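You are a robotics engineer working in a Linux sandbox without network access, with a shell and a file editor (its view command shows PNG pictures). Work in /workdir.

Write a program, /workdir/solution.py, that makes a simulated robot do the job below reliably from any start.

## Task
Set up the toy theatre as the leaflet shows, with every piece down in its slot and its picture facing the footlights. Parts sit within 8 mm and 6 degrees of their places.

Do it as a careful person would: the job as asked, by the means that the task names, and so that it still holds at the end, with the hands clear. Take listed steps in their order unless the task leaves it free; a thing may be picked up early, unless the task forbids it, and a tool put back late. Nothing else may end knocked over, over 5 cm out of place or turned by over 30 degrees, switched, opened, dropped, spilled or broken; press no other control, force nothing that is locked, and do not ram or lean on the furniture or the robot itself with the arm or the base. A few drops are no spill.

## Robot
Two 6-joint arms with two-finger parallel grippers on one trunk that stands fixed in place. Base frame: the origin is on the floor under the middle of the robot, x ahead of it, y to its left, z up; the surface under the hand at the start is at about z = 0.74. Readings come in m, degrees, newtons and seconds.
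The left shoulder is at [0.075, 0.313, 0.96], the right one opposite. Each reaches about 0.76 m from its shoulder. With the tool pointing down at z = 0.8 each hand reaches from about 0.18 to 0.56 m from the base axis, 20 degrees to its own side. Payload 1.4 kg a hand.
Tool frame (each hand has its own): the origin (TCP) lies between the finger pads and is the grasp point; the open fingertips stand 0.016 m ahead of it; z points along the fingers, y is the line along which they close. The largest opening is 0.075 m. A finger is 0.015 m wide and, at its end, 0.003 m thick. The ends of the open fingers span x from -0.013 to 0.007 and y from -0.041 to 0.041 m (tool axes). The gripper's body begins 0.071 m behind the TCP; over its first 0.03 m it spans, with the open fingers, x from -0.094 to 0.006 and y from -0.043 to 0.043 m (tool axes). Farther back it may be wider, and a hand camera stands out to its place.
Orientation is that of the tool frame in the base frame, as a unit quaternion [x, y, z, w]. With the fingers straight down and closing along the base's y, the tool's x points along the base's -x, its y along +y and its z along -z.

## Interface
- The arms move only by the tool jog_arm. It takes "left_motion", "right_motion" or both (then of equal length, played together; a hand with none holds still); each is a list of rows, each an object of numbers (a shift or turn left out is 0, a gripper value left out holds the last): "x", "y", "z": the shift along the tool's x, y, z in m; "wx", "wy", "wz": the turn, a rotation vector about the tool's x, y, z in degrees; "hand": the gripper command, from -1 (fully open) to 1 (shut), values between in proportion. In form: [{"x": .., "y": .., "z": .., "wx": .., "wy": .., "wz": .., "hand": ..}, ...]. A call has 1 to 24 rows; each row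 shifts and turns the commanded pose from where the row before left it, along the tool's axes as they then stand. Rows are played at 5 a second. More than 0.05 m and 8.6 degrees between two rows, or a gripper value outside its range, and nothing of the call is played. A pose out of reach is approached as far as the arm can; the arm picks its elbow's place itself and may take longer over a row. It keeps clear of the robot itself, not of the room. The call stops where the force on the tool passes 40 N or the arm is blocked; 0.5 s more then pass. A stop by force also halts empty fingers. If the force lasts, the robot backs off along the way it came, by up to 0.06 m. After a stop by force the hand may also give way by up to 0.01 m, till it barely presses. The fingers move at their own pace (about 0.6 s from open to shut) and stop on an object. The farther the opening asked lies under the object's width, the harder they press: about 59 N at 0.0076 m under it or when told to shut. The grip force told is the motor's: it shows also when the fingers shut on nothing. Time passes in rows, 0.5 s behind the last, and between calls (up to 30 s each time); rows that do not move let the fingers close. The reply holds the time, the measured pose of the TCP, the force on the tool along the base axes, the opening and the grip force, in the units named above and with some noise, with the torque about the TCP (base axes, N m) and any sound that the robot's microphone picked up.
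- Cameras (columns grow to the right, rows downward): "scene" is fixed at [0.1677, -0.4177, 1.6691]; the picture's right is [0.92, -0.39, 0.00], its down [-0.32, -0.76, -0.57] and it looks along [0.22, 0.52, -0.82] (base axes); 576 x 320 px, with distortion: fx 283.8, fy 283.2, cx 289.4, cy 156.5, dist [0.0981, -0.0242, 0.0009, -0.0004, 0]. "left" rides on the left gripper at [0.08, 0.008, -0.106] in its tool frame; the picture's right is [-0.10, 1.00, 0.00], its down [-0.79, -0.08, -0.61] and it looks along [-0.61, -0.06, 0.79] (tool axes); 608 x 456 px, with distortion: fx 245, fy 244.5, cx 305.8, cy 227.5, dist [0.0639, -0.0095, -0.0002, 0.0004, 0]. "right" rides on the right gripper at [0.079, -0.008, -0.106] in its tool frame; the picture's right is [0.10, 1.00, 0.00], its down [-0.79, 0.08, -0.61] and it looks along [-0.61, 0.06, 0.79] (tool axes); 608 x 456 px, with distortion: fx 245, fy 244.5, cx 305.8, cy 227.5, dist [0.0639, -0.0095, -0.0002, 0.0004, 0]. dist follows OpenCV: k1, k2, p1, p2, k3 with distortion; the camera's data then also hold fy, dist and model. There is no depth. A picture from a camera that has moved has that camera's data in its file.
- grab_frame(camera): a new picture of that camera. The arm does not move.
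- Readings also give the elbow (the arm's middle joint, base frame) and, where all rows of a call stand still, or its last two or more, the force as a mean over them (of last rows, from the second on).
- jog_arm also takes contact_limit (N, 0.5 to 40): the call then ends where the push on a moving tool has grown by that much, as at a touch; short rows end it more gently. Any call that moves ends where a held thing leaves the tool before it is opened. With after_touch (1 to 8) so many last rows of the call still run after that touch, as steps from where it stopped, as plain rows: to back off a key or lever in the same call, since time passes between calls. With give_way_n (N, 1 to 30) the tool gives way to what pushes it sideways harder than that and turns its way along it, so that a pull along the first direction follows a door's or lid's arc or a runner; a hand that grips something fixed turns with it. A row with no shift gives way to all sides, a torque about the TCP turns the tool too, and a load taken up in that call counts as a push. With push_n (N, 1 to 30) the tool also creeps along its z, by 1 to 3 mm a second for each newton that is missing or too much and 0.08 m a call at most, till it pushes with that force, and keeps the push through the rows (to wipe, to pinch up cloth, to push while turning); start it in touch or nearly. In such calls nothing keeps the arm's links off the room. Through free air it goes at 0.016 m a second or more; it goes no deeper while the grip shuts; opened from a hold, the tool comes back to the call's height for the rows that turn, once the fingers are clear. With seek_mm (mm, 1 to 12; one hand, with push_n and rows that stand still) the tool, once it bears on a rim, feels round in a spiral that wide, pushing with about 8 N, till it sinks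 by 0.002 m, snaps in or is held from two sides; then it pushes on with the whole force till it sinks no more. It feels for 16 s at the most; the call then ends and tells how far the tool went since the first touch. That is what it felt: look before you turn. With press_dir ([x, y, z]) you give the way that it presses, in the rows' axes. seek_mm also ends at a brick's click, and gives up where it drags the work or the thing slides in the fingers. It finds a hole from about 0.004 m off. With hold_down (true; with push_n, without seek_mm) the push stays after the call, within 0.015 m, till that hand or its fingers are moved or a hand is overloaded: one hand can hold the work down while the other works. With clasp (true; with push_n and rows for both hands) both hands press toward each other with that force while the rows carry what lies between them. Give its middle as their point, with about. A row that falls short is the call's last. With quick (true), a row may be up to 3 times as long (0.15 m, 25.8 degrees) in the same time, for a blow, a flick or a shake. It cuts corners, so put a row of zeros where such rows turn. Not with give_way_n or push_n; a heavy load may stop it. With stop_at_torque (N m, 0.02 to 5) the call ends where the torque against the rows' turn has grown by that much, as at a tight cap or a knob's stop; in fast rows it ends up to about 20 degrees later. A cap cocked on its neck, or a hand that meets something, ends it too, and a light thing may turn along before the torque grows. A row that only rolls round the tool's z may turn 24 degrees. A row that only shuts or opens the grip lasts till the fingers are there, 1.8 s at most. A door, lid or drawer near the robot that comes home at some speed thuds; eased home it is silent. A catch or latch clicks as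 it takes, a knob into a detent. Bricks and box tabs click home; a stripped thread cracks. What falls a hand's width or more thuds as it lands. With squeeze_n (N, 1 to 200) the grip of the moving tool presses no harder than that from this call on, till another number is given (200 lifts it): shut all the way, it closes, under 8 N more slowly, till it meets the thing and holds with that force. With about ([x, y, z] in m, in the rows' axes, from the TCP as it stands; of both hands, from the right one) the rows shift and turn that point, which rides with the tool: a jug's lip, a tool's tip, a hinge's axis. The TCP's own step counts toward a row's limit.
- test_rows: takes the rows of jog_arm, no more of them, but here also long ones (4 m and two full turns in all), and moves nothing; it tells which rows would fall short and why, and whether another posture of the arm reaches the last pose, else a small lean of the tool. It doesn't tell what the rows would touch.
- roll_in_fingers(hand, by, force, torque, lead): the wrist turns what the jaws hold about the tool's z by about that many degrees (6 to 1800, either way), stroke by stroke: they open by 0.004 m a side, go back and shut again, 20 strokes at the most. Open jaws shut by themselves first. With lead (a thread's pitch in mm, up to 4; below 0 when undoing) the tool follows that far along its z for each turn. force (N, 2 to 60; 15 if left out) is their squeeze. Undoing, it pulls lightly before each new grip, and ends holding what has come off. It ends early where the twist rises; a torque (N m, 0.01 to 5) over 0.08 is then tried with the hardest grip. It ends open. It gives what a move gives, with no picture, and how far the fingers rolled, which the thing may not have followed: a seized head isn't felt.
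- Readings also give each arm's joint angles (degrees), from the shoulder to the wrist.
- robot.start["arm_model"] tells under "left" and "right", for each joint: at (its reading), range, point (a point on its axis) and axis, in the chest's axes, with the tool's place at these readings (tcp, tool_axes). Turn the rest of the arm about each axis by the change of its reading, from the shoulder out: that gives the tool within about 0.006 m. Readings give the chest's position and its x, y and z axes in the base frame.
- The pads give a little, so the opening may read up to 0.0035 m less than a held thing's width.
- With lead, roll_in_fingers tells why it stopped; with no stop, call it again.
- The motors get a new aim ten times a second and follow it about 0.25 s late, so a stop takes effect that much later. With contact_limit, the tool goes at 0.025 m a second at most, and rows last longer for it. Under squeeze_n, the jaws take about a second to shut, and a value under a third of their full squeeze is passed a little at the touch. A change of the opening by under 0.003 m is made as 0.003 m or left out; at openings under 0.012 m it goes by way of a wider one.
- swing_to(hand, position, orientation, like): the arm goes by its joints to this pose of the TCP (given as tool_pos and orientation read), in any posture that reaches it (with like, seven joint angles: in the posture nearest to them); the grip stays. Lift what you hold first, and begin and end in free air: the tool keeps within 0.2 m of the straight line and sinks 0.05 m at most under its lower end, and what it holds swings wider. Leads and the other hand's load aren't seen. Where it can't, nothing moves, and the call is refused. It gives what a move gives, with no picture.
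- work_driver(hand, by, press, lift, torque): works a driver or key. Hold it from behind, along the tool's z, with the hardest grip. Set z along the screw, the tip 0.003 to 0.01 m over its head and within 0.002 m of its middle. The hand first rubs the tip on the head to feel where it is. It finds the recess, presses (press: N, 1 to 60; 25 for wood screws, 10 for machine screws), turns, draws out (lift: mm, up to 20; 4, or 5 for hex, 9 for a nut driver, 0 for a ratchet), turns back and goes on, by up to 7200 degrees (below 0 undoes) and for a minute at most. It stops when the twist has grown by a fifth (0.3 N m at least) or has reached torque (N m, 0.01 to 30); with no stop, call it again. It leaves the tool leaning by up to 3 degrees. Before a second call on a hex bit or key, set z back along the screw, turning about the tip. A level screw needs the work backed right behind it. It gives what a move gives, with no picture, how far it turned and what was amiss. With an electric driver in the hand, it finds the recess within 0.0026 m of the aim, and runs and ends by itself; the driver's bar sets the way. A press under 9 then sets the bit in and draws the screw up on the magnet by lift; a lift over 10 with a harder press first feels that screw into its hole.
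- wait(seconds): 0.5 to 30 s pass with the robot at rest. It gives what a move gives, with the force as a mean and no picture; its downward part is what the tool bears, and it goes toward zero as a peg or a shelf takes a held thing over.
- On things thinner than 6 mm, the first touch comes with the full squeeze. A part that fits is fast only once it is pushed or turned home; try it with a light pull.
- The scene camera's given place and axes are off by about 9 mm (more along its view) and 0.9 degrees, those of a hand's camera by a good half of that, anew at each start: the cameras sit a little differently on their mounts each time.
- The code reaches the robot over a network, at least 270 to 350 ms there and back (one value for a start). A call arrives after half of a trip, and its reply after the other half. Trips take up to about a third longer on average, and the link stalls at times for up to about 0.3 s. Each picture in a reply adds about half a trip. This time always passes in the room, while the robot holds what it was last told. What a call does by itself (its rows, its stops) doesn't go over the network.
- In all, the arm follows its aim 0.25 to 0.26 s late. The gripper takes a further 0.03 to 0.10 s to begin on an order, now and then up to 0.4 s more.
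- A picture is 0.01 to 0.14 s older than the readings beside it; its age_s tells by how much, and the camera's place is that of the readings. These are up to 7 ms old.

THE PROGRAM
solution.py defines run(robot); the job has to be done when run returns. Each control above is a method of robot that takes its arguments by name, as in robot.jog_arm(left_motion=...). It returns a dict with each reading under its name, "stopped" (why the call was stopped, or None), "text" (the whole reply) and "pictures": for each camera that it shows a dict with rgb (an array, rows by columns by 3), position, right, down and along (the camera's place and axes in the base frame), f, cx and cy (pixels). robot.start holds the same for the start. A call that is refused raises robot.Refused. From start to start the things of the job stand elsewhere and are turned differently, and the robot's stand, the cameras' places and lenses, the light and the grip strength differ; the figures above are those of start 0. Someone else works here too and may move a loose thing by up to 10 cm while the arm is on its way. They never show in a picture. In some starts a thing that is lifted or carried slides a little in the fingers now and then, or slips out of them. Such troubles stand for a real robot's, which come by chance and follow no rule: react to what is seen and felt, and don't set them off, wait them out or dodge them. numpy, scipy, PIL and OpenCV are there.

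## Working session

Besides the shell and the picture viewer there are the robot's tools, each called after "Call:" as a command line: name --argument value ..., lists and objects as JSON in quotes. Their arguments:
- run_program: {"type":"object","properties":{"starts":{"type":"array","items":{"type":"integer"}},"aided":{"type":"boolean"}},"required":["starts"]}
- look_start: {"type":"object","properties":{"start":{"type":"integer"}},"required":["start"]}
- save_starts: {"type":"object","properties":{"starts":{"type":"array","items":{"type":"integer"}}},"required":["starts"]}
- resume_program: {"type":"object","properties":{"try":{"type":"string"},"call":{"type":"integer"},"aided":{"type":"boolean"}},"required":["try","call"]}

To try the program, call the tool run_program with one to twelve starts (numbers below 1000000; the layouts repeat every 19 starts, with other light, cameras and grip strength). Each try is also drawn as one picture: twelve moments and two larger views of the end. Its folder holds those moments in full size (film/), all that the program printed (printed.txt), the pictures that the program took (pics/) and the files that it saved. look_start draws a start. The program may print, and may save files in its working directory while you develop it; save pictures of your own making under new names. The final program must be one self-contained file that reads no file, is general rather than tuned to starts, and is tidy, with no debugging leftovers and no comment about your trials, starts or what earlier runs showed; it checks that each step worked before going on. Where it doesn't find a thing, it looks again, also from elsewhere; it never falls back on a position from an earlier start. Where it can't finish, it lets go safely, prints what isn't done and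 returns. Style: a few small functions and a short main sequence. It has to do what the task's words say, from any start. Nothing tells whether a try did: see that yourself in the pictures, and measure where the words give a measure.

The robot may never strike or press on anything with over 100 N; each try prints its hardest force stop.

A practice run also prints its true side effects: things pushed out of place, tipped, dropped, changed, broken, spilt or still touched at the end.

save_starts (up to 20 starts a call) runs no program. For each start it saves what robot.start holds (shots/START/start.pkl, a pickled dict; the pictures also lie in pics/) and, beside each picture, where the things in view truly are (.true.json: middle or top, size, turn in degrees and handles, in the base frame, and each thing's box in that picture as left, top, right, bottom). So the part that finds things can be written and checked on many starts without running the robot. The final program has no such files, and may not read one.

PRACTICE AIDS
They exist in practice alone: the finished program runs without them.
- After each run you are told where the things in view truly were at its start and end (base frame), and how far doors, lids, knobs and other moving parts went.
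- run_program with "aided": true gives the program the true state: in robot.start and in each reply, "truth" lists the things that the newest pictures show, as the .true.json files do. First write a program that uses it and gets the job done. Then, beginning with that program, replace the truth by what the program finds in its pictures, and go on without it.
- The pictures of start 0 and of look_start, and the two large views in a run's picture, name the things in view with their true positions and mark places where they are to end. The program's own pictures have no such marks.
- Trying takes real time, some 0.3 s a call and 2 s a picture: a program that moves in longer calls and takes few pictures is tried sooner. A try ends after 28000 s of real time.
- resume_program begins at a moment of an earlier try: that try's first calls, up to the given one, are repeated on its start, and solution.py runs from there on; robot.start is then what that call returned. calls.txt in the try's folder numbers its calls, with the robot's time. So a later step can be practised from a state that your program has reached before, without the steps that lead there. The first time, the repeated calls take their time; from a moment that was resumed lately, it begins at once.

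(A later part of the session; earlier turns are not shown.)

```bash
cd /workdir && cat src/40_vision.py src/50_motion.py
```

```text
# ---------------------------------------------------------------- matching drawings to pictures

TONES = np.array([[0.2, 0.2, 0.2], [1, -1, 0], [0.4, 0.4, -0.8]], np.float32)
PROFILE = np.arange(-3.5, 4)
SHARP_STEP = np.array([-0.5, -0.2, 0.45, 0.7, 0.45, -0.2, -0.5])
DIRECTIONS = 12
RING = np.exp(np.arange(12) * np.pi / 6 * 1j).view(float).reshape(-1, 2)


def tones(rgb):
    """Lightness, redness and yellowness, whose steps don't depend on exposure or colour cast."""
    return np.log(np.maximum(rgb, 0) + 25) @ TONES.T


def blurred(profiles, pixels):
    kernel = np.exp(-0.5 * ((PROFILE[:, None] - PROFILE) / pixels) ** 2)
    return kernel / kernel.sum(1, keepdims=True) @ profiles


def pick(image, spots):
    """Interpolated values at an array of (column, row) spots."""
    spots = spots.astype(np.float32).reshape(len(spots), -1, 2)
    return cv2.remap(image, spots[..., 0], spots[..., 1], cv2.INTER_LINEAR, borderMode=cv2.BORDER_REPLICATE)


class View:
    """An undistorted picture, with the frame of the camera that took it."""

    def __init__(self, picture, frame):
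        self.frame, self.maps, self.shares = frame, {}, {}
        self.focal, self.centre = np.array([picture['f'], picture['fy']]), np.array([picture['cx'], picture['cy']])
        lens = np.array([[picture['f'], 0, picture['cx']], [0, picture['fy'], picture['cy']], [0, 0, 1]])
        self.size = np.array(picture['rgb'].shape[1::-1])
        across, down = cv2.initUndistortRectifyMap(lens, np.array(picture['dist'], float), None, lens, tuple(self.size), cv2.CV_32FC1)
        self.rgb = cv2.remap(np.float32(picture['rgb']), across, down, cv2.INTER_CUBIC)
        self.tones = tones(self.rgb)
        self.clear = np.uint8((across > 4) & (across < self.size[0] - 5) & (down > 4) & (down < self.size[1] - 5))
        self.clear[[0, -1]] = self.clear[:, [0, -1]] = 0

    def project(self, points):
        """Spots of points given in the camera's axes."""
        return points[..., :2] / np.maximum(points[..., 2:], 0.01) * self.focal + self.centre

    def rays(self, spots):
        flat = (spots.reshape(-1, 2) - self.centre) / self.focal
        return np.c_[flat, np.ones(len(flat))] @ self.frame.pose()[:3, :3].T

    def cells(self, spots):
        cells = np.clip(spots + 0.5, 0, self.size - 1).astype(np.int32)
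        return cells[..., 1] * self.size[0] + cells[..., 0]

    def shows(self, spots):
        return self.clear.ravel()[self.cells(spots)] > 0

    def cover(self, centres, radii):
        """Leaves out the parts of the picture that lie behind these balls."""
        for point, radius in zip(carried(inverse(self.frame.pose()), centres), radii):
            if point[2] > 0 and norm(point) > radius:
                aside = unit(np.cross(point, [0, 1, 0]))
                ring = RING @ [aside, unit(np.cross(point, aside))] * (radius / np.sqrt(1 - (radius / norm(point)) ** 2) + 2 * MM)
                cv2.fillPoly(self.clear, [cv2.convexHull(np.int32(self.project(point + ring)))], 0)

    def cover_fingers(self, gap):
        """Leaves out the camera's own fingers and gripper."""
        back = inverse(self.frame.local)
        roots = np.array([(-0.09, gap / 2, -0.072), (0.007, gap / 2 + 0.026, -0.06), (0.007, gap / 2 + 0.026, -0.072)])
        body = np.array([(x, y, z) for x in (-0.09, 0.007) for y in (-0.066, 0.066) for z in (-0.06, -0.1)])
        one, other = finger_outlines(gap)
        for part in (np.vstack([one, roots]), np.vstack([other, roots * [1, -1, 1]]), body):
            hull = cv2.convexHull(np.int32(self.project(carried(back, part))))
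            cv2.fillPoly(self.clear, [hull], 0)
            cv2.polylines(self.clear, [hull], True, 0, 9)

    def accept(self, fit):
        """Learns from a fit, and notes how well each thing in it matched. The first thing stands for them all."""
        self.frame.scene.accept(fit.error, fit.covariance)
        for i, thing in enumerate(fit.edges.things):
            weights = fit.edges.weights * (fit.edges.owner == i)
            if weights.sum() > 8:
                self.shares[thing] = np.average(fit.good, weights=weights)
        self.shares[fit.edges.things[0]] = fit.share

    def judge(self, fit, least):
        """Accepts a fit in which a least share of the edges match; of any other it only notes that share."""
        self.shares[fit.edges.things[0]] = fit.share
        if fit.share > least:
            self.accept(fit)

    def steps_near(self, reach):
        """For each direction and tone, and for steps in any tone, the strongest step of that kind within some pixels."""
        if reach not in self.maps:
            soft = cv2.GaussianBlur(self.tones, (0, 0), 0.8)
            across, down = (cv2.Sobel(soft, cv2.CV_32F, *order, scale=1 / 8) * self.clear[..., None] for order in ((1, 0), (0, 1)))
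            size = across ** 2 + down ** 2 + 1e-9
            disc = cv2.getStructuringElement(cv2.MORPH_ELLIPSE, (2 * reach + 1,) * 2)
            maps = []
            for angle in np.arange(DIRECTIONS) * 2 * np.pi / DIRECTIONS:
                step = across * np.float32(np.cos(angle)) + down * np.float32(np.sin(angle))
                step *= step ** 2 / size > 0.8
                kinds = np.uint8(np.clip(np.dstack([step, cv2.transform(np.abs(step), np.ones((1, 3)))]) * 1000, 0, 255))
                maps.append(np.moveaxis(cv2.dilate(kinds, disc), -1, 0).reshape(4, -1))
            self.maps[reach] = np.array(maps).ravel()
        return self.maps[reach]


class Edges:
    """Points on the edges of some things that a view should show, with the steps in tone expected across them.

    Between bare wood and metal the light decides the step. Such edges are `plain`: any sharp step will do for them.
    """

    def __init__(self, view, things, spacing=3.0):
        self.view, self.things, self.scene = view, things, view.frame.scene
        lines = [thing.shape.edges((inverse(thing.pose()) @ view.frame.pose())[:3, 3]) for thing in things]
        self.owner = np.concatenate([np.full(len(points), i) for i, (points, _) in enumerate(lines)])
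        self.own_points, ways = (np.vstack(x) for x in zip(*lines))
        points = self.points()
        self.spots = view.project(points)
        course = view.project(self.points(ways * 0.001)) - self.spots
        self.normals = unit(course[:, ::-1] * [1, -1])
        self.steps, self.plain, self.weights = np.zeros((len(points), 7, 3)), np.zeros(len(points), bool), np.zeros(len(points))
        seen = (points[:, 2] > 0.03) & view.shows(self.spots)
        self.keep(seen & (np.diff(np.floor(np.cumsum(norm(course) * seen) / spacing), prepend=0) > 0))
        if len(self.owner):
            self.expect()

    def __len__(self):
        return len(self.owner)

    def keep(self, chosen):
        for name in ('owner', 'own_points', 'spots', 'normals', 'steps', 'plain', 'weights'):
            setattr(self, name, getattr(self, name)[chosen])

    def points(self, shift=0):
        """The points in the camera's axes, as things stand now."""
        back = inverse(self.view.frame.pose())
        poses = np.array([back @ thing.pose() for thing in self.things])[self.owner]
        return np.einsum('nij,nj->ni', poses[:, :3, :3], self.own_points + shift) + poses[:, :3, 3]

    def inks(self):
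        """The inks across each edge, and whether the edge itself is in plain sight."""
        rays = self.view.rays(self.spots[:, None] + PROFILE[:, None] * self.normals[:, None])
        depth, ink = (x.reshape(len(self), -1) for x in self.scene.cast(self.view.frame.pose()[:3, 3], rays))
        own = self.points()[:, 2]
        return ink, (depth[:, 3:5].max(1) > own * 0.985) & (depth[:, 3:5].min(1) > own * 0.95)

    def expect(self):
        ink, in_sight = self.inks()
        grey = PALETTE[ink] @ np.array([[0.3], [0.59], [0.11]])
        colours = blurred(grey, 0.85) + blurred(PALETTE[ink] - grey, 1.4)
        self.steps = np.diff(tones(colours), axis=1) * np.exp(-np.arange(-3, 4) ** 2 / 10)[:, None]
        shaded = np.array([thing.shape is LAMP and thing.parent is not None for thing in self.things])[self.owner]
        self.plain = np.isin(ink, UNPAINTED).all(1) | (ink == INK['unknown']).any(1) | shaded
        self.weights = np.where(self.plain, 0.5, np.clip(norm(self.steps[:, 3]) / 0.12, 0, 1) ** 2)
        self.keep(in_sight & (ink[:, 3] != ink[:, 4]) & (self.weights > 0.06))

    def drift(self):
        """How each point moves in the camera's axes, and its spot in the picture, with the scene's errors."""
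        camera, points = self.view.frame.pose(), self.points()
        against = self.view.frame.twists()
        twists = np.array([adjoint(inverse(camera)) @ (thing.twists() - against) for thing in self.things])[self.owner]
        moves = twists[:, :3] + np.cross(twists[:, 3:], points[:, :, None], axis=1)
        slopes = moves[:, :2] - (points[:, :2] / points[:, 2:])[..., None] * moves[:, 2:]
        return moves, slopes * (self.view.focal / points[:, 2:])[..., None]

    def match(self, reach):
        """For each point: how far along its normal the expected step lies in the picture, and whether it was found."""
        spots = self.view.project(self.points())
        offsets = np.arange(-reach - 4.5, reach + 5)
        line = spots[:, None] + offsets[:, None] * self.normals[:, None]
        aside = self.normals[:, None, ::-1] * [1, -1]
        steps = np.diff(sum(pick(self.view.tones, line + k * aside) for k in (-1, 0, 1)) / 3, axis=1)
        windows = np.lib.stride_tricks.sliding_window_view(steps, 7, axis=1)
        size = (self.steps ** 2).sum((1, 2))[:, None] + 1e-12
        gain = np.einsum('nsct,ntc->ns', windows, self.steps) / size
        likeness = gain / np.sqrt((windows ** 2 @ np.exp(-np.arange(-3, 4) ** 2 / 5)).sum(2) / size + 0.08)
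        sharp = norm(windows[self.plain] @ SHARP_STEP)
        gain[self.plain], likeness[self.plain] = sharp, sharp / (sharp + 0.012)
        before, at, after = gain[:, :-2], gain[:, 1:-1], gain[:, 2:]
        shifts = np.arange(-reach, reach + 1)
        merit = np.where((at >= before) & (at >= after) & (at < 4), likeness[:, 1:-1], 0)
        best = np.arange(len(self)), np.argmax(merit - 0.25 * np.abs(shifts) / reach, 1)
        fine = 0.5 * (after - before)[best] / np.maximum((2 * at - before - after)[best], 1e-6)
        return shifts[best[1]] + np.clip(fine, -1, 1), merit[best] > 0.68


class FingerEdges(Edges):
    """The outline of a camera's own open fingers."""

    def inks(self):
        return np.tile(np.where(PROFILE > 0, INK['pine'], INK['finger']), (len(self), 1)), np.ones(len(self), bool)


def hunt(edges, tries=1500, count=1):
    """Corrections, among those that the uncertainty allows, under which the edges fall near steps of their kind."""
    scene, view = edges.scene, edges.view
    few = RNG.permutation(len(edges))[:160]
    points, steps = edges.points()[few], np.c_[edges.steps[few, 3] * ~edges.plain[few, None], 0.09 * edges.plain[few]]
    moves, slopes = (x[few] for x in edges.drift())
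    sizes, ways = np.linalg.eigh(scene.covariance)
    root = ways * np.sqrt(np.maximum(sizes, 0))
    _, pixels, modes = np.linalg.svd(slopes.reshape(-1, len(root)) @ root / np.sqrt(len(few)), full_matrices=False)
    modes, pixels = root @ modes[pixels > 0.7].T, pixels[pixels > 0.7]
    if not len(pixels) or pixels[0] < 1.2:
        return [0 * scene.error]
    moves = np.float32(moves @ modes).reshape(-1, len(pixels)).T
    heading = np.arctan2(edges.normals[few, 1], edges.normals[few, 0])[:, None] + np.pi * (steps < 0)
    layers = (np.round(heading * DIRECTIONS / (2 * np.pi)).astype(np.int32) % DIRECTIONS * 4 + np.arange(4)) * view.clear.size
    enough = np.float32(np.minimum(450 * np.abs(steps), 150) + 1)
    weights = np.float32(steps ** 2 / (steps ** 2).sum(1, keepdims=True) / enough)
    guesses = RNG.standard_normal((tries, len(pixels)))
    for reach in [r for r in (7, 7, 4, 4, 2, 2) if r < 1.7 * pixels[0] or r == 2]:
        cells = view.cells(view.project(np.float32(points) + (np.float32(guesses) @ moves).reshape(len(guesses), -1, 3)))
        found = (np.minimum(view.steps_near(reach)[cells[..., None] + layers], enough) * weights).sum(2)
        scores = ((found - 0.35) * view.clear.ravel()[cells]) @ edges.weights[few] / edges.weights[few].sum() - 0.003 * (guesses ** 2).sum(1)
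        ranked = guesses[np.argsort(-scores)]
        best = ranked[:40]
        guesses = np.vstack([best, np.repeat(best, 20, 0) + RNG.standard_normal((800, len(pixels))) * np.minimum(0.6, 0.6 * reach / pixels)])
    chosen = []
    for guess in ranked[:200]:
        if len(chosen) < count and all(norm((guess - other) * pixels) > 8 for other in chosen):
            chosen.append(guess)
    return [modes @ guess for guess in chosen]


def refine(view, things, start, kind=Edges):
    """Fits things to a view from a trial correction on. Tells how many of their edge points then match; absorbs nothing."""
    scene = view.frame.scene
    scene.error, fit = start, None
    for reaches in ((5, 3), (3, 2, 2)):
        edges = kind(view, things)
        if len(edges) < 12:
            fit = None
            break
        for reach in reaches:
            shifts, found = edges.match(reach)
            slopes = np.einsum('na,nas->ns', edges.normals, edges.drift()[1])
            noise = 1 + edges.plain + (0.7 * MM * view.focal[0] / edges.points()[:, 2]) ** 2
            error = scene.error
            for _ in range(3):
                left = shifts - slopes @ (error - scene.error)
                error, covariance = scene.solve(slopes, shifts, found / noise / (1 + (left / (0.45 * reach)) ** 2) ** 2)
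            scene.error = error
        fit = SimpleNamespace(error=error, covariance=covariance, edges=edges, good=found & (np.abs(left) < 0.7 + 0.3 * np.sqrt(noise)))
        fit.share, fit.merit = np.average(fit.good, weights=edges.weights), (fit.good - 0.35) @ edges.weights
    scene.error = 0 * start
    return fit


def best_fit(view, things, tries=1500, count=1, kind=Edges):
    edges = kind(view, things)
    if len(edges) < 12:
        return None
    fits = [refine(view, things, start, kind) for start in hunt(edges, tries, count)]
    return max((fit for fit in fits if fit), key=lambda fit: fit.merit, default=None)


# ---------------------------------------------------------------- moving an arm

AJAR = 0.017
BACK_OFF = rigid((0, 0, -0.035))


class Trouble(Exception):
    """A step didn't go as planned."""


class Servo:
    """Each joint rests short of its command by a bias and a friction band; both are learnt from move to move."""

    def __init__(self):
        self.values = np.c_[np.zeros(6), [0.3, 0.8, 0.4, 0.3, 0.4, 0.5]] * DEG
        self.covariance = np.tile(np.diag([0.4, 0.07]) ** 2, (6, 1, 1)) * DEG ** 2

    def lead(self, ways):
        return self.values[:, 0] + self.values[:, 1] * ways

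    def doubt(self, deviation):
        self.covariance[:, 0, 0] += deviation ** 2

    def learn(self, ways, short, scatter):
        slopes = np.c_[np.ones(6), ways]
        gain = np.einsum('jab,jb->ja', self.covariance, slopes)
        total = (gain * slopes).sum(1) + (scatter + 0.5 * (1 - np.abs(ways)) * self.values[:, 1]) ** 2
        self.values = self.values + gain * ((short - self.lead(ways)) / total)[:, None]
        self.covariance = self.covariance - gain[:, :, None] * gain[:, None] / total[:, None, None]


class Arm:
    def __init__(self, robot, scene, side):
        self.robot, self.scene, self.side = robot, scene, side
        self.link = Linkage(scene, side, read_posture(side, robot.start))
        self.camera = Frame(scene, self.link, camera_mount(side), spread(np.array([3, 3, 8]), 0.3))
        self.servo, self.aim = Servo(), self.link.q
        self.reading, self.load, self.calibrated = robot.start, None, False

    @property
    def q(self):
        return self.link.q

    @property
    def gap(self):
        return self.reading[self.side + '_finger_gap']

    def pose(self, q=None):
        """True tool poses at read postures."""
        return self.link.foot.pose() @ tool_pose(self.side, (self.q if q is None else q) + self.link.offsets())

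    def reach(self, poses):
        """Read postures for true tool poses."""
        return joint_angles(self.side, inverse(self.link.foot.pose()) @ poses) - self.link.offsets()

    def room(self, q):
        return np.minimum(joint_room(q), joint_room(q + self.link.offsets()))

    def balls(self, q=None, gap=None):
        centres, radii = arm_balls(self.side, (self.q if q is None else q) + self.link.offsets(), self.gap if gap is None else gap)
        return carried(self.link.foot.pose(), centres), radii

    def jog(self, rows, may_stop=False, **options):
        try:
            self.reading = self.robot.jog_arm(**{self.side + '_motion': rows}, **options)
        except self.robot.Refused as refusal:
            raise Trouble(f'a move was refused: {refusal}')
        self.link.went_to(read_posture(self.side, self.reading))
        if self.reading['stopped'] or 'out of reach' in self.reading['text']:
            self.lose_aim()
            if not may_stop:
                raise Trouble(f'the {self.side} arm was stopped: {self.reading["stopped"] or "out of reach"}')

    def lose_aim(self):
        self.aim = self.q
        self.servo.doubt(0.5 * DEG)

    def follow(self, postures, free=True, **options):
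        """Goes through the postures, one a row. Joints are led by what their friction holds back."""
        postures = np.vstack([self.q, postures])
        ways, aims = np.zeros(6), [self.aim]
        for before, after in zip(postures, postures[1:]):
            ways = np.clip(ways + (after - before) / (0.1 * DEG), -1, 1)
            aims.append(np.clip(after + self.servo.lead(ways), JOINT_LOW + 0.3 * DEG, JOINT_HIGH - 0.3 * DEG))
        rows = [row for a, b in zip(aims, aims[1:]) for row in self.rows(a, b)]
        for first in range(0, len(rows), 24):
            self.jog(rows[first:first + 24], **options)
        self.aim = aims[-1]
        self.servo.doubt(0.05 * DEG)
        if free:
            self.servo.learn(ways, self.aim - self.q, 0.25 * DEG + 0.25 * min(norm(postures[-1] - postures[-2]), DEG))

    def rows(self, a, b):
        step = twist_between(tool_pose(self.side, a), tool_pose(self.side, b))
        if norm(step[:3]) > 0.049 or norm(step[3:]) > 8.4 * DEG:
            return self.rows(a, (a + b) / 2) + self.rows((a + b) / 2, b)
        return [dict(zip(('x', 'y', 'z', 'wx', 'wy', 'wz'), map(float, [*step[:3], *step[3:] / DEG])))]

    def line(self, goals, step=0.008, **options):
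        """Takes the tool in straight lines through true poses."""
        poses = [self.pose()]
        for goal in np.reshape(goals, (-1, 4, 4)):
            start, way = poses[-1], twist_between(poses[-1], goal)
            count = int(max(norm(way[:3]), 0.15 * norm(way[3:])) / step) + 1
            poses += [start @ rigid(way[:3] * t, way[3:] * t) for t in np.arange(1, count + 1) / count]
        postures = self.reach(np.array(poses[1:]))
        if joint_room(postures).min() < min(-1 * DEG, joint_room(self.q)):
            raise Trouble(f'a short move is beyond the {self.side} arm')
        self.follow(postures, **options)

    def set_gap(self, gap):
        self.jog([{'hand': float(1 - 2 * min(gap / OPEN, 1))}])

    def release(self):
        """Opens the fingers, and draws them back if the arm has room for that."""
        self.load = None
        self.set_gap(self.gap + MM + AJAR)
        self.servo.doubt(0.15 * DEG)
        if self.room(self.reach(self.pose() @ BACK_OFF)) > 0:
            self.line(self.pose() @ BACK_OFF, 0.006)
```

```bash
cd /workdir && cat src/60_paths.py src/70_looking.py
```

```text
# ---------------------------------------------------------------- free ways

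MARGIN = 0.025
BOUNDS = np.array([[-0.2, -0.64, TABLE_Z], [0.85, 0.8, 2]])


def shifted(poses, shift):
    out = np.array(poses)
    out[..., :3, 3] += shift
    return out


class NoWay(Trouble):
    """No free way was found."""


def gap_between(balls, other_balls):
    return (cdist(balls[0].reshape(-1, 3), other_balls[0]) - balls[1][:, None] - other_balls[1]).min()


class Space:
    """How far an arm, with what it holds, stays from everything else."""

    def __init__(self, arm, other=None, gap=None, without=None, also=None):
        """`also` is a second posture of the other arm to keep clear of. A thing that is left out isn't carried either."""
        self.arm, self.gap, self.extra, self.others = arm, arm.gap if gap is None else gap, None, None
        if arm.load and arm.load is not without:
            points, radii = arm.load.shape.balls()
            self.extra = carried(arm.load.local, points), radii
        self.solids = [(thing.shape, thing.pose()) for thing in arm.scene.things.values() if thing not in (without, arm.load)] + [STAND, POLE]
        if other:
            centres, radii = Space(other).balls(np.array([other.q] if also is None else [other.q, also]))
            self.others = centres.reshape(-1, 3), np.tile(radii, len(centres))
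            self.screen = other.balls(other.q if also is None else also)

    def balls(self, q):
        centres, radii = self.arm.balls(q, self.gap)
        if self.extra is None:
            return centres, radii
        poses = self.arm.pose(q)
        held = self.extra[0] @ np.swapaxes(poses[:, :3, :3], 1, 2) + poses[:, None, :3, 3]
        return np.concatenate([centres, held], 1), np.r_[radii, self.extra[1]]

    def gaps(self, q, cap=MARGIN * 1.6):
        """For each posture and ball, its distance from the nearest obstacle, up to a cap."""
        centres, radii = self.balls(np.atleast_2d(q))
        points, sizes = centres.reshape(-1, 3), np.tile(radii, len(centres))
        gaps = np.minimum(np.minimum(points - BOUNDS[0], BOUNDS[1] - points).min(1) - sizes, cap)
        for shape, pose in self.solids:
            local = (points - pose[:3, 3]) @ pose[:3, :3]
            near = np.flatnonzero(np.maximum(shape.low - local, local - shape.high).max(1) < sizes + cap)
            gaps[near] = np.minimum(gaps[near], shape.distance(local[near]) - sizes[near])
        if self.others is not None:
            near = np.flatnonzero(np.maximum(self.others[0].min(0) - points, points - self.others[0].max(0)).max(1) < sizes + cap + 0.05)
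            gaps[near] = np.minimum(gaps[near], (cdist(points[near], self.others[0]) - self.others[1]).min(1) - sizes[near])
        gaps = gaps.reshape(len(centres), -1)
        hand = len(hand_balls(0))
        tips = np.r_[np.arange(0, hand, 5), hand - 1, np.arange(hand + LINK_BALLS, len(radii), 2)]
        links = hand + np.arange(3, LINK_BALLS)
        own = norm(centres[:, tips, None] - centres[:, None, links]) - radii[links] - radii[tips, None]
        gaps[:, tips] = np.minimum(gaps[:, tips], own.min(2) + 0.01)
        return gaps

    def clearance(self, q):
        q = np.atleast_2d(q)
        return np.concatenate([self.gaps(q[i:i + 400]).min(1) for i in range(0, len(q), 400)] or [[]])


LEVERS = np.array([0.5, 0.5, 0.45, 0.35, 0.25, 0.2])


def between(a, b, step=0.012):
    count = int(norm((b - a) * LEVERS) / step) + 1
    return a + (b - a) * (np.arange(1, count + 1) / count)[:, None]


def way_out(space, q):
    """Small steps from a tight place into the open, always away from what is nearest."""
    arm, path = space.arm, [q]
    gaps = space.gaps(q)[0]
    for _ in range(45):
        if gaps.min() >= MARGIN:
            break
        shifts = 0.008 * unit(np.vstack([UP, -arm.pose(path[-1])[:3, 2], RNG.standard_normal((50, 3)) + 0.5 * UP]))
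        tries = np.vstack([arm.reach(shifted(np.tile(arm.pose(path[-1]), (len(shifts), 1, 1)), shifts)),
                           path[-1] + 0.01 * unit(RNG.standard_normal((30, 6))) / LEVERS])
        tries = tries[(arm.room(tries) > min(2 * DEG, arm.room(path[-1]))) & (norm((tries - path[-1]) * LEVERS) < 0.05)]
        if not len(tries):
            break
        options = space.gaps(tries)
        crowding = (np.maximum(1.4 * MARGIN - np.vstack([options, gaps]), 0) ** 3).sum(1)
        crowding[:-1][options.min(1) < gaps.min() - 0.5 * MM] = np.inf
        best = np.argmin(crowding)
        if best == len(tries):
            break
        path.append(tries[best])
        gaps = options[best]
    return path, gaps.min()


def connect(space, start, goal, margin, rounds=250):
    """Grows two random trees of postures until they meet."""
    def grow(tree, target):
        nearest = int(np.argmin(norm((np.array([q for q, _ in tree]) - target) * LEVERS)))
        steps = between(tree[nearest][0], target, 0.02)
        count = int(np.argmin(np.r_[(space.clearance(steps) >= margin) & (joint_room(steps) >= room), False]))
        for q in steps[:count][::-5][::-1]:
            tree.append((q, nearest))
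            nearest = len(tree) - 1
        return count == len(steps), nearest

    def trace(tree, index):
        return [] if index is None else trace(tree, tree[index][1]) + [tree[index][0]]

    trees, target = ([(start, None)], [(goal, None)]), start
    room = min(0, joint_room(start), joint_room(goal))
    for turn in range(rounds):
        one, other = trees[turn % 2], trees[1 - turn % 2]
        mine = grow(one, target)[1]
        met, theirs = grow(other, one[mine][0])
        if met:
            path = trace(one, mine) + trace(other, theirs)[::-1]
            return path[::-1] if turn % 2 else path
        middle = start + (goal - start) * RNG.uniform() + np.array([0, -15, -10, 0, 0, 0]) * DEG
        target = np.clip(middle + RNG.standard_normal(6) * RNG.uniform(8, 45) * DEG, JOINT_LOW + 5 * DEG, JOINT_HIGH - 5 * DEG)
    return None


def find_path(space, start, goal):
    """Closely spaced postures from start to goal that keep as far from things as the two ends allow."""
    (leave, left), (arrive, arrived) = way_out(space, start), way_out(space, goal)
    for margin in (min(0.9 * MARGIN, left, arrived) - MM, min(0.5 * MARGIN, left, arrived) - 2 * MM):
        middle = connect(space, leave[-1], arrive[-1], max(margin, 3 * MM))
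        if middle:
            break
    else:
        raise NoWay(f'no free way for the {space.arm.side} arm')
    ends = [(q, clear - MM) for q, clear in zip((start, goal), space.clearance([start, goal]))]
    corners = leave + middle + arrive[::-1]
    path, at = [], 0
    while at < len(corners) - 1:
        for ahead in np.unique(np.geomspace(1, len(corners) - 1 - at, 12).round().astype(int))[::-1] + at:
            steps = between(corners[at], corners[ahead], 0.008)
            need = np.min([clear + 0.15 * norm((steps - q) * LEVERS) for q, clear in ends] + [np.full(len(steps), margin)], 0)
            if ahead == at + 1 or ((space.clearance(steps) >= need) & (joint_room(steps) >= min(0, joint_room(start)))).all():
                break
        path, at = path + list(steps), ahead


def travel(arm, other, goal):
    """Takes an arm to a posture by a free way, the more slowly the nearer it passes things."""
    space = Space(arm, other)
    path = find_path(space, arm.q, goal)
    pace = np.clip(1.2 * space.clearance(path), 0.012, 0.045)
    pace = np.min([np.roll(pace, k) for k in range(-3, 4)], 0)
    pace[-3:] = np.minimum(pace[-3:], 0.02)
    time = np.r_[0, np.cumsum(norm(np.diff(np.vstack([arm.q, path]), axis=0) * LEVERS) / pace)]
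    rows = np.linspace(0, time[-1], int(time[-1]) + 2)[1:]
    arm.follow(np.array([np.interp(rows, time, np.r_[arm.q[j], path[:, j]]) for j in range(6)]).T)



# ---------------------------------------------------------------- looking

IN_SLOT = spread([0.5, 0.3, 0.3], [0.8, 0.3, 0.4])
LEVEL = spread(0.3, 0.05)
LIKELY = {'stage': (0.43, 0.05, np.arange(0, 360, 20)), 'left holder': (0.42, 0.39, np.arange(-130, -49, 20)),
          'right holder': (0.42, -0.3, np.arange(-130, -49, 20)), 'leaflet': (0.66, 0.03, [-105, -90, -75])}
BULB_HEIGHT = TABLE_Z + LAMP.PEG + LAMP.BULB
TABLE_SPOTS = np.array(list(product(np.arange(0.18, 0.72, 0.03), np.arange(-0.6, 0.65, 0.03), [BULB_HEIGHT - 0.01])))


def calibrate_mount(arm, view):
    """Finds where a hand's camera sits from where it sees the open fingers."""
    outlines = finger_outlines(arm.gap)
    lines = along_lines(np.vstack([x[:-1] for x in outlines]), np.vstack([x[1:] for x in outlines]), 0.7 * MM)
    fingers = SimpleNamespace(shape=SimpleNamespace(edges=lambda eye: lines), pose=arm.link.pose, twists=arm.link.twists)
    fit = best_fit(view, [fingers], count=3, kind=FingerEdges)
    if fit and fit.share > 0.5:
        arm.scene.accept(fit.error, fit.covariance)
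    return bool(fit and fit.share > 0.5)


def put_loose(scene, name, pose):
    """Puts a thing at a pose of its own. A holder that is new comes with its pieces."""
    new = name not in scene.things
    thing = scene.place(name, SHAPES[name], None, pose, LEVEL)
    for piece_name, piece in CUTOUTS.items():
        if new and piece.stock[0] == name:
            scene.place(piece_name, piece.shape, thing, standing(*piece.stock[1:]), IN_SLOT)
    return thing


def search(view, name, poses, shift_mm, turn_deg, least, tries=5000):
    """Searches a view for a loose thing around each of some poses. Keeps the result only if it is convincing."""
    scene = view.frame.scene
    before, best = scene.state(), None
    for pose in poses:
        thing = put_loose(scene, name, pose)
        thing.may_have_slid(shift_mm, turn_deg)
        fit = best_fit(view, scene.with_riders(thing), tries, count=2)
        if fit and (best is None or fit.merit > best[0].merit):
            best = fit, pose
    found = best is not None and best[0].share > 0.68 and best[0].merit > least
    if found:
        put_loose(scene, name, best[1])
        view.accept(best[0])
    else:
        scene.restore(before)
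    return found


def search_board(view, name):
    """Searches for a board around where it was last seen, or where such boards stand."""
    board = view.frame.scene.things.get(name)
    if board:
        (x, y, _), right = board.pose()[:3, 3], board.pose()[:3, 0]
        turns = np.arctan2(right[1], right[0]) / DEG + np.arange(-30, 31, 15)
    else:
        x, y, turns = LIKELY[name]
    return search(view, name, [board_pose(name, x, y, turn * DEG) for turn in turns], 65, 7, 22 if name == 'leaflet' else 36)


def on_level(eye, rays, z):
    return eye + rays * ((z - eye[2]) / np.minimum(rays[:, 2], -1e-6))[:, None]


def bulbs(view):
    """Small pale blobs that no known thing explains, the plainest first: their contrast and their place at a bulb's height."""
    scene, eye, found = view.frame.scene, view.frame.pose()[:3, 3], []
    pale = view.tones @ np.float32([0.25, -1, -0.35])
    for radius in (2.2, 3.2, 4.7, 7, 10):
        core = cv2.GaussianBlur(pale, (0, 0), 0.4 * radius)
        blob = core - cv2.GaussianBlur(pale, (0, 0), 1.5 * radius)
        spots = np.argwhere((blob > 0.06) & (blob == cv2.dilate(blob, np.ones((5, 5)))) & (view.clear > 0))[:, ::-1].astype(float)
        if len(spots):
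            around = spots[:, None] + 2.1 * radius * RING
            contrast = pick(core, spots)[:, 0] - np.percentile(pick(core, around), 75, axis=1)
            places = on_level(eye, view.rays(spots), BULB_HEIGHT)
            size = view.focal[0] * LAMP.BULB_RADIUS / carried(inverse(view.frame.pose()), places)[:, 2].clip(0.01) / radius
            inks = scene.cast(eye, view.rays(np.concatenate([spots[:, None], around], 1)))[1].reshape(len(spots), -1)
            bare = (inks[:, 0] == INK['table']) & (np.mean(inks == INK['table'], 1) > 0.6) & view.shows(around).all(1)
            good = bare & (contrast > 0.13) & (size > 0.7) & (size < 1.55) & (np.abs(places[:, 1]) < 0.66)
            found += zip(contrast[good], places[good])
    return sorted(found, key=lambda pair: -pair[0])


def search_lamp(view, name, bulb):
    """Fits a footlight, standing or lying, to a bulb that a view shows."""
    eye = view.frame.pose()[:3, 3]
    lying = on_level(eye, (bulb - eye)[None], TABLE_Z + LAMP.RADIUS)[0]
    poses = [rigid(bulb, (np.pi / 2, 0, 0))] + [rigid(lying, (0, 0, turn * DEG)) for turn in range(0, 360, 20)]
    return search(view, name, [pose @ rigid((0, -LAMP.BULB, 0)) for pose in poses], 1.5, 8, 6, 300)


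def viewpoint(space, points, facings, distance):
    """How well a hand's camera can see the points, from one of the ways they face, and the free posture from which it does."""
    def worth(cameras):
        offsets = points - cameras[:, None, :3, 3]
        local = offsets @ cameras[:, :3, :3]
        flat = local[..., :2] / np.maximum(local[..., 2:], 0.001)
        inside = np.clip(8 * np.minimum(0.95 - np.abs(flat[..., 0]), 0.33 - np.abs(flat[..., 1] + 0.5)), 0, 1)
        square = (np.clip(-unit(offsets) @ unit(facings).T, 0, 0.75) / 0.75 * norm(facings)).max(-1)
        return inside * square * np.minimum(distance / norm(offsets), 1), offsets

    arm, facings, count = space.arm, np.atleast_2d(facings), 30000
    back = unit(facings[RNG.integers(len(facings), size=count)] + 0.7 * RNG.standard_normal((count, 3)) + 0.4 * UP)
    aims = points.mean(0) + (points[RNG.integers(len(points), size=count)] - points.mean(0)) * RNG.uniform(size=(count, 1))
    right = unit(np.cross(back, RNG.standard_normal((count, 3))))
    cameras = np.tile(np.eye(4), (count, 1, 1))
    cameras[:, :3] = np.stack([right, np.cross(right, back), -back, aims + back * distance * RNG.uniform(0.9, 2, (count, 1))], -1)
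    postures = np.vstack([arm.q, arm.reach(cameras @ rigid(turn=(-27 * DEG, 0, 0)) @ inverse(arm.camera.local))])
    postures = postures[arm.room(postures) > 6 * DEG][:2500]
    worths, offsets = worth(arm.pose(postures) @ arm.camera.local)
    effort = 1 - 0.12 * norm((postures - arm.q) * LEVERS)
    ranked = np.argsort(-worths.mean(1) * effort)[:1500]
    free = (space.clearance(postures[ranked]) > 1.2 * MARGIN) & (space.balls(postures[ranked])[0][..., 2].min(1) > TABLE_Z + 0.07)
    best = 0, arm.q
    for i in ranked[free]:
        if worths[i].mean() * effort[i] <= best[0]:
            break
        eye, rays = points[0] - offsets[i, 0], offsets[i]
        seen = worths[i] * (arm.scene.cast(eye, rays)[0] > 0.93) * ~behind_balls(eye, rays, *space.screen)
        best = max(best, (seen.mean() * effort[i], postures[i]), key=lambda option: option[0])
    return best


def behind_balls(eye, rays, centres, radii):
    along = np.clip(rays @ (centres - eye).T / (rays * rays).sum(1)[:, None], 0, 1)
    return (norm(eye + along[..., None] * rays[:, None] - centres) < radii).any(1)


class Workshop:
    """The robot, and all that is known of its surroundings."""

    def __init__(self, robot):
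        self.robot, self.scene = robot, Scene()
        self.things, self.lost, self.homes, self.bulbs, self.unseen = self.scene.things, set(BOARDS), {}, [], TABLE_SPOTS
        self.arms = {side: Arm(robot, self.scene, side) for side in SIDES}
        self.mast = Frame(self.scene, None, np.eye(4), np.zeros(6))
        self.overhead = Frame(self.scene, self.mast, np.eye(4), spread([5, 5, 10], 0.6))

    def other(self, arm):
        return next(other for other in self.arms.values() if other is not arm)

    def holding(self, thing):
        return next((arm for arm in self.arms.values() if arm.load is thing), None)

    def view(self, camera, picture=None):
        picture = picture or self.robot.grab_frame(camera=camera)['pictures'][camera]
        arm = self.arms.get(camera)
        if arm:
            arm.link.went_to(joint_angles(camera, camera_pose(picture) @ inverse(camera_mount(camera))))
            view = View(picture, arm.camera)
            arm.calibrated = arm.calibrated or (arm.load is None and calibrate_mount(arm, view))
            view.cover_fingers(arm.gap)
        else:
            self.mast.local = camera_pose(picture)
            view = View(picture, self.overhead)
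        for other in self.arms.values():
            if other is not arm:
                view.cover(*other.balls())
        return view

    def look(self, camera, picture=None):
        """Takes a picture and learns from it. The view that is returned tells how well each thing matched."""
        view = self.view(camera, picture)
        free = [thing for thing in self.things.values() if thing.parent is None]
        weights = [Edges(view, self.scene.with_riders(thing)).weights.sum() for thing in free]
        for weight, thing in sorted(zip(weights, free), key=lambda pair: (pair[1].name == 'leaflet', -pair[0])):
            if thing.name == 'leaflet':
                thing.doubt(spread(2, 0.4))
            fit = best_fit(view, self.scene.with_riders(thing)) if weight > 10 and thing.name not in self.lost else None
            if fit:
                view.judge(fit, 0.6)
                if thing.name in BOARDS and weight > 70 and fit.share < 0.45:
                    self.lost.add(thing.name)
        for name in BOARDS:
            if name in self.lost and search_board(view, name):
                self.found(self.things[name])
        for arm in self.arms.values():
            if arm.load and camera == (arm if arm.load.shape is LAMP else self.other(arm)).side:
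                self.match_load(view, arm)
        if any(name not in self.things for name in LAMPS):
            self.bulbs += bulbs(view)
            self.unseen = self.unseen[~self.settles(view, self.unseen)]
        return view

    def settles(self, view, spots):
        """Which spots of the table a view shows closely enough to find a footlight, or lie under a board."""
        eye, local = view.frame.pose()[:3, 3], carried(inverse(view.frame.pose()), spots)
        shown = view.shows(view.project(local)) & (local[:, 2] > 0.05) & (local[:, 2] < 0.5) & (self.scene.cast(eye, spots - eye)[0] > 1)
        boards = [self.things[name] for name in BOARDS if name not in self.lost]
        return np.any([shown] + [board.shape.distance(carried(inverse(board.pose()), spots)) < 0.005 for board in boards], 0)

    def found(self, board):
        """A board's home is where it was first seen, or where someone else has put it since."""
        self.lost.remove(board.name)
        if board.name not in self.homes or norm(board.pose()[:3, 3] - self.homes[board.name][:3, 3]) > 0.05:
            self.homes[board.name] = board.pose()

    def lose(self, thing):
        if thing.name in BOARDS:
            self.lost.add(thing.name)
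        else:
            del self.things[thing.name]
            self.bulbs, self.unseen = [(1, np.r_[thing.pose()[:2, 3], BULB_HEIGHT])], TABLE_SPOTS

    def recover(self):
        """After trouble: a hand that is shut on nothing has lost its load."""
        for arm in self.arms.values():
            if arm.load:
                arm.jog([{}], may_stop=True)
                if arm.gap < 2 * MM:
                    self.lose(arm.load)
                    arm.load = None

    def match_load(self, view, arm):
        """Measures how a thing sits in a hand. That it has slid or turned far between the fingers takes more proof."""
        before, best = self.scene.state(), None
        for shift_mm, turn_deg in ((0.7, 0.8), (4, 6), (8, 18)):
            arm.load.doubt(spread([shift_mm, 0, shift_mm], [0, turn_deg, 0]), arm.pose())
            fit = best_fit(view, [arm.load], count=3) if best is None or best.share < 0.8 else None
            self.scene.restore(before)
            if fit and (best is None or fit.merit > best.merit + 3 + 0.1 * fit.edges.weights.sum()):
                best = fit
        if best and best.edges.weights.sum() > (6 if arm.load.shape is LAMP else 25):
            view.judge(best, 0.55)

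    def go(self, arm, q):
        """Takes an arm to a posture. The other one, if it is in the way, makes room first."""
        other = self.other(arm)
        if not other.load and gap_between(Space(arm).balls(q[None]), other.balls()) < 1.2 * MARGIN:
            self.rest(other, q)
        try:
            travel(arm, other, q)
        except NoWay:
            if other.load:
                raise
            self.rest(other, q)
            travel(arm, other, q)

    def rest(self, arm, others_goal=None):
        """Parks an arm high up on its own side."""
        other = self.other(arm)
        space = Space(arm, other, also=others_goal)
        options = np.array([[SIDES[arm.side] * swing, lift, 100, 70, 0, 0] for lift in (-12, -25) for swing in (25, 45, 5, -20)]) * DEG
        travel(arm, other, options[np.argmax(np.minimum(space.clearance(options), 1.5 * MARGIN))])

    def free_arms(self):
        return [arm for arm in self.arms.values() if arm.load is None]

    def watch(self, arms, points, facings, distance, others_goal=None):
        """Takes the hand that can see some points best to where it does, and looks."""
        options = [(*viewpoint(Space(arm, self.other(arm), also=others_goal), points, facings, distance), arm) for arm in arms]
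        _, q, arm = max(options, key=lambda option: option[0])
        if np.abs(q - arm.q).max() > DEG:
            travel(arm, self.other(arm), q)
        return self.look(arm.side)
```

```bash
cd /workdir && cat src/80_grips.py src/85_finding.py
```

```text
# ---------------------------------------------------------------- choosing grips
# Costs come in arrays with a row for each arm and a column for each grip. What can't be done costs infinity.

REGRIP, HANDOVER = 5.0, 9.0


def tool_at(point, y, z):
    pose = rigid(point)
    pose[:3, :3] = np.c_[np.cross(y, z), y, z]
    return pose


def face_grips(shape):
    """Grips that pinch a cutout by its faces: the best one for each slant of the hand and each stretch of the outline."""
    spots = np.stack(np.meshgrid(np.arange(-0.14, 0.141, 0.004), np.arange(0.006, 0.2, 0.004), [0.0]), -1).reshape(-1, 3)
    spots = spots[np.abs(shape.read(shape.field, spots) + 0.005) < 0.01]
    pad = np.stack(np.meshgrid([-0.009, -0.003, 0.003], [0.0], [-0.006, 0.001, 0.008, 0.014]), -1).reshape(-1, 3)
    hand, best = hand_balls(0.005), {}
    for slant, flip in product(range(-110, 111, 10), (1, -1)):
        turn = tool_at(np.zeros(3), flip * UP, np.array([np.sin(slant * DEG), -np.cos(slant * DEG), 0]))
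        cover = np.mean(shape.read(shape.field, spots[:, None] + carried(turn, pad)) < -0.001, 1)
        balls = spots[:, None] + carried(turn, hand[:, :3])
        body = (shape.distance(balls) - hand[:, 3])[:, hand[:, 2] < -0.06].min(1)
        over_foot = (balls[..., 1] - hand[:, 3]).min(1)
        faults = 3 * (1 - cover) + 12 * np.abs(spots[:, 0]) + 0.003 * abs(slant) + 0.008 / np.clip(over_foot, MM, 0.02)
        for i in sorted(np.flatnonzero((cover > 0.45) & (body > 0.008) & (over_foot > 0.004)), key=lambda i: -faults[i]):
            best[(slant, flip, *np.round(10 * spots[i, :2] / norm(shape.high - shape.low)))] = shifted(turn, spots[i]), faults[i], 0.005
    return best.values()


def lamp_grips():
    """Grips that take a footlight by its barrel or else by its bulb."""
    kinds = [(slant, 0.0075, 0.0125, 0, 2 * LAMP.RADIUS) for slant in (*range(-80, -40, 5), *range(-40, 81, 10))]
    kinds += [(slant, LAMP.BULB, 0.012, 4, 2 * LAMP.BULB_RADIUS) for slant in range(-40, 41, 10)]
    return [(rigid((0, height, 0), (0, 0, slant * DEG)) @ tool_at((0, back, 0), UP, [0, -1, 0]), fault + 0.01 * abs(slant), width)
            for slant, height, back, fault, width in kinds]


class Part:
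    """Something to be seated: its place on the stage, the turns that leave it as it is, and its grips (tool poses in its own axes)."""

    def __init__(self, name, place):
        self.name, self.shape, self.seat = name, SHAPES[name], standing(*place)
        self.is_lamp, self.depth = self.shape is LAMP, -self.shape.low[1]
        self.turns = np.array([rigid(turn=(0, turn * DEG, 0)) for turn in range(0, 360 if self.is_lamp else 1, 10)])
        self.grips, self.faults, self.widths = map(np.array, zip(*(lamp_grips() if self.is_lamp else face_grips(self.shape))))
        self.points = self.shape.balls()[0]
        self.feet = self.points[self.points[:, 1] < self.points[:, 1].min() + MM]

    @contextmanager
    def trying(self, index):
        """A grip that leads to trouble, and those like it, become less likely to be chosen again."""
        try:
            yield
        except Trouble:
            grip = self.grips[index]
            self.faults += 1.5 * ((norm(self.grips[:, :3, 3] - grip[:3, 3]) < 0.02) & (self.grips[:, :3, 2] @ grip[:3, 2] > 0.96))
            raise

    def handover_costs(self, grip):
        """For each grip, the cost of taking it while the other hand has the given one."""
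        hand = hand_balls(0.005 + AJAR)
        theirs = hand[:, :3] @ np.swapaxes(self.grips[:, :3, :3], 1, 2) + self.grips[:, None, :3, 3]
        gaps = (cdist(theirs.reshape(-1, 3), carried(grip, hand[:, :3])) - hand[:, 3]).min(1)
        gaps = (gaps.reshape(len(theirs), -1) - hand[:, 3]).min(1)
        return np.where(gaps > 0.012, HANDOVER + 0.08 / np.clip(gaps, MM, 0.05), np.inf)

    @cached_property
    def all_handover_costs(self):
        return np.array([self.handover_costs(grip) for grip in self.grips])


def strain(space, poses):
    """What speaks against each column of tool poses: nearness to a joint's limit or to a thing."""
    q = space.arm.reach(poses)
    room, clear = space.arm.room(q).min(0), np.zeros(q.shape[1])
    reached = room > 2 * DEG
    clear[reached] = space.clearance(q[:, reached].reshape(-1, 6)).reshape(len(q), -1).min(0)
    return np.where(clear > 1.5 * MM, 10 * MM / np.maximum(clear, MM) + 8 * DEG / np.maximum(room, DEG), np.inf)


def working_strain(arm, part, tools):
    """The strain of taking a part, or of leaving it, with the tool at each of these poses."""
    space = Space(arm, None, part.widths.max() + AJAR, without=arm.scene.things[part.name])
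    poses = np.array([tools, shifted(tools, UP * (part.depth + 0.008)), tools @ BACK_OFF]).reshape(3, -1, 4, 4)
    return strain(space, poses).reshape(tools.shape[:-2])


def costs_at(shop, part, pose):
    return np.array([working_strain(arm, part, pose @ part.turns[:, None] @ part.grips).min(0) for arm in shop.arms.values()])


def best_turn(arm, part, pose, grip):
    """The strain of one grip on a part at a pose, and the turn of the part that suits it best."""
    costs = working_strain(arm, part, pose @ part.turns @ grip)
    return costs.min(), part.turns[np.argmin(costs)]


def gap_around(shop, points, but):
    return min(shape.distance(carried(inverse(pose), points)).min()
               for shape, pose in [(thing.shape, thing.pose()) for thing in shop.things.values() if thing not in but] + [STAND])


def rests(shop, part):
    """Where a part can wait while the grip is changed: the free slots or sockets that fit it, as boards and places on them."""
    if part.is_lamp:
        places = [('stage', standing(*place)) for place in LAMP_SEATS] + [(name, standing(*LAMP_STOCK)) for name in HOLDERS]
    else:
        tabs = CUTOUTS[part.name].tabs
        places = [(board, standing(x + middle, y) @ rigid(turn=(0, turn, 0)))
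                  for piece in CUTOUTS.values() for middle, length in piece.tabs if len(tabs) == 1 and 0 <= length - tabs[0][1] <= 10
                  for board, x, y in (piece.stock, ('stage', *piece.seat)) for turn in (0, np.pi)]
    places = [(shop.things[name], place) for name, place in places]
    return [(board, place) for board, place in places
            if gap_around(shop, carried(board.pose() @ place, part.points), (shop.things[part.name], board)) > 0.015]


def by_rests(shop, part, seating):
    """For each rest: its board and place, the costs of leaving the part there, and the cost of going on from there to the seat."""
    for board, place in rests(shop, part):
        leaving = costs_at(shop, part, board.pose() @ place)
        yield board, place, leaving, REGRIP + (board is shop.things['stage']) + (leaving + part.faults + seating).min()


def with_handover(part, seating):
    return np.minimum(seating, (part.all_handover_costs + (part.faults + seating[::-1])[:, None]).min(2))


def first_grip(shop, part):
    """The cost of the cheapest way from where a part is to its seat, and the arm and the index of the grip that it begins with."""
    taking = costs_at(shop, part, shop.things[part.name].pose()) + part.faults
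    onward = seating = costs_at(shop, part, shop.things['stage'].pose() @ part.seat)
    if np.isfinite(taking.min()) and (taking + onward).min() > taking.min() + seating.min() + REGRIP:
        onward = np.min([seating] + [leaving + rest for _, _, leaving, rest in by_rests(shop, part, seating)], 0)
    for handovers in (1, 2):
        if not part.is_lamp and (taking + onward).min() > taking.min() + seating.min() + handovers * HANDOVER + 2:
            onward = with_handover(part, onward)
    side, index = np.unravel_index(np.argmin(taking + onward), taking.shape)
    return (taking + onward).min(), list(shop.arms.values())[side], index


def random_poses(low, high, count):
    poses = np.tile(np.eye(4), (count, 1, 1))
    poses[:, :3, :3], poses[:, :3, 3] = Rotation.from_quat(RNG.standard_normal((count, 4))).as_matrix(), RNG.uniform(low, high, (count, 3))
    return poses


def meeting(giver, taker, grip):
    """A posture in which one arm holds a thing out so that the other can take it with this grip."""
    thing = giver.load
    tools = random_poses((0.22, -0.25, 0.88), (0.5, 0.25, 1.2), 60000)
    ways = [np.array([poses, poses @ BACK_OFF]) for poses in (tools, tools @ thing.local @ grip)]
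    postures = [arm.reach(way) for arm, way in zip((giver, taker), ways)]
    room = np.minimum(giver.room(postures[0]), taker.room(postures[1])).min(0)
    good = np.argsort(-room)[:min(250, (room > 5 * DEG).sum())]
    spaces = Space(giver), Space(taker, None, 0.005 + AJAR, without=thing)
    costs = sum(3 * strain(space, way[:, good]) for space, way in zip(spaces, ways)) + norm((postures[0][0, good] - giver.q) * LEVERS)
    for i in good[np.argsort(costs)][:np.isfinite(costs).sum()]:
        (mine, radii), theirs = giver.balls(postures[0][:, i]), taker.balls(postures[1][:, i], 0.005 + AJAR)
        radii = radii + 0.015 * (np.arange(len(radii)) >= len(radii) - LINK_BALLS)
        if gap_between((mine.reshape(-1, 3), np.tile(radii, 2)), (theirs[0].reshape(-1, 3), np.tile(theirs[1], 2))) > 0.008:
            return postures[0][0, i]
    raise Trouble('the hands have no place to meet')


# ---------------------------------------------------------------- finding things

AROUND = unit(np.array([(np.cos(turn), np.sin(turn), 1.1) for turn in np.arange(6) * np.pi / 3]))


def survey(shop):
    """Looks over the table with both hands. The turns of the wrists also show how the arms stand off their readings."""
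    for arm in shop.arms.values():
        for swing, roll in SIDES[arm.side] * np.array([(-45, -60), (-10, -80), (15, 30)]):
            shop.go(arm, np.array([swing, -8, 95, 80, 0, roll]) * DEG)
            shop.look(arm.side)
        shop.rest(arm)


def find_boards(shop):
    """Makes sure that it is known where the stage and the holders stand."""
    for attempt in range(3):
        if shop.lost - {'leaflet'}:
            shop.look('scene')
        for name in sorted(shop.lost - {'leaflet'}):
            if name in shop.lost:
                last = shop.things[name].pose()[:2, 3] if name in shop.things else LIKELY[name][:2]
                shop.watch(shop.free_arms(), np.r_[last, 0.8] + RNG.uniform(-0.15, 0.15, (20, 3)) * [1, 1, 0], AROUND[3 - attempt], 0.35)
    if shop.lost - {'leaflet'}:
        raise Trouble(f'not found: {", ".join(shop.lost)}')


def find_lamp(shop, name):
    """Takes a close look at whatever may be a bulb, and then at the parts of the table that no picture has shown."""
    for _ in range(14):
        known = [shop.things[other].pose()[:2, 3] for other in LAMPS if other in shop.things]
        shop.bulbs = [(contrast, place) for contrast, place in shop.bulbs if all(norm(place[:2] - other) > 0.04 for other in known)]
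        contrast, place = max(shop.bulbs, key=lambda bulb: bulb[0], default=(0, None))
        if contrast > 0.25 or (contrast and len(shop.unseen) < 10):
            view = shop.watch(shop.free_arms(), place + np.array([[0, 0, 0], [0, 0, -0.015]]), AROUND, 0.17)
            found = any(search_lamp(view, name, bulb) for _, bulb in bulbs(view) if norm(bulb - place) < 0.05)
            shop.bulbs = [bulb for bulb in shop.bulbs if norm(bulb[1] - place) > 0.03]
            if found:
                return
        else:
            if not len(shop.unseen):
                shop.unseen = TABLE_SPOTS
            count = len(shop.unseen)
            shop.watch(shop.free_arms(), RNG.permutation(shop.unseen)[:40], AROUND, 0.35)
            shop.unseen = shop.unseen[:0] if len(shop.unseen) == count else shop.unseen
    raise Trouble(f'the {name} was not found')


def examine(shop, arm, part, pose, others_goal=None):
    """Looks closely at a part that is, or will be, at a pose; at its picture if that can be seen."""
    normal = pose[:3, 2]
    facings = unit(AROUND - 0.4 * UP) if part.is_lamp else np.array([normal, -0.6 * normal])
    return shop.watch([arm], carried(pose, part.points[::1 + len(part.points) // 40]), facings, 0.15 + 0.3 * norm(part.shape.high), others_goal)


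def confirm(shop, view, thing):
    """Goes on only if a view shows a thing where it is thought to be. If not, it counts as lost."""
    root = thing.parent if isinstance(thing.parent, Frame) else thing
    if shop.holding(root):
        if view.shares.get(root, 1) < 0.6:
            raise Trouble(f'the {root.name} is not seen in the hand')
    elif (view if root in view.shares else shop.look('scene')).shares.get(root, 0) < 0.6:
        shop.lose(root)
        raise Trouble(f'the {root.name} is not seen where it was')
```

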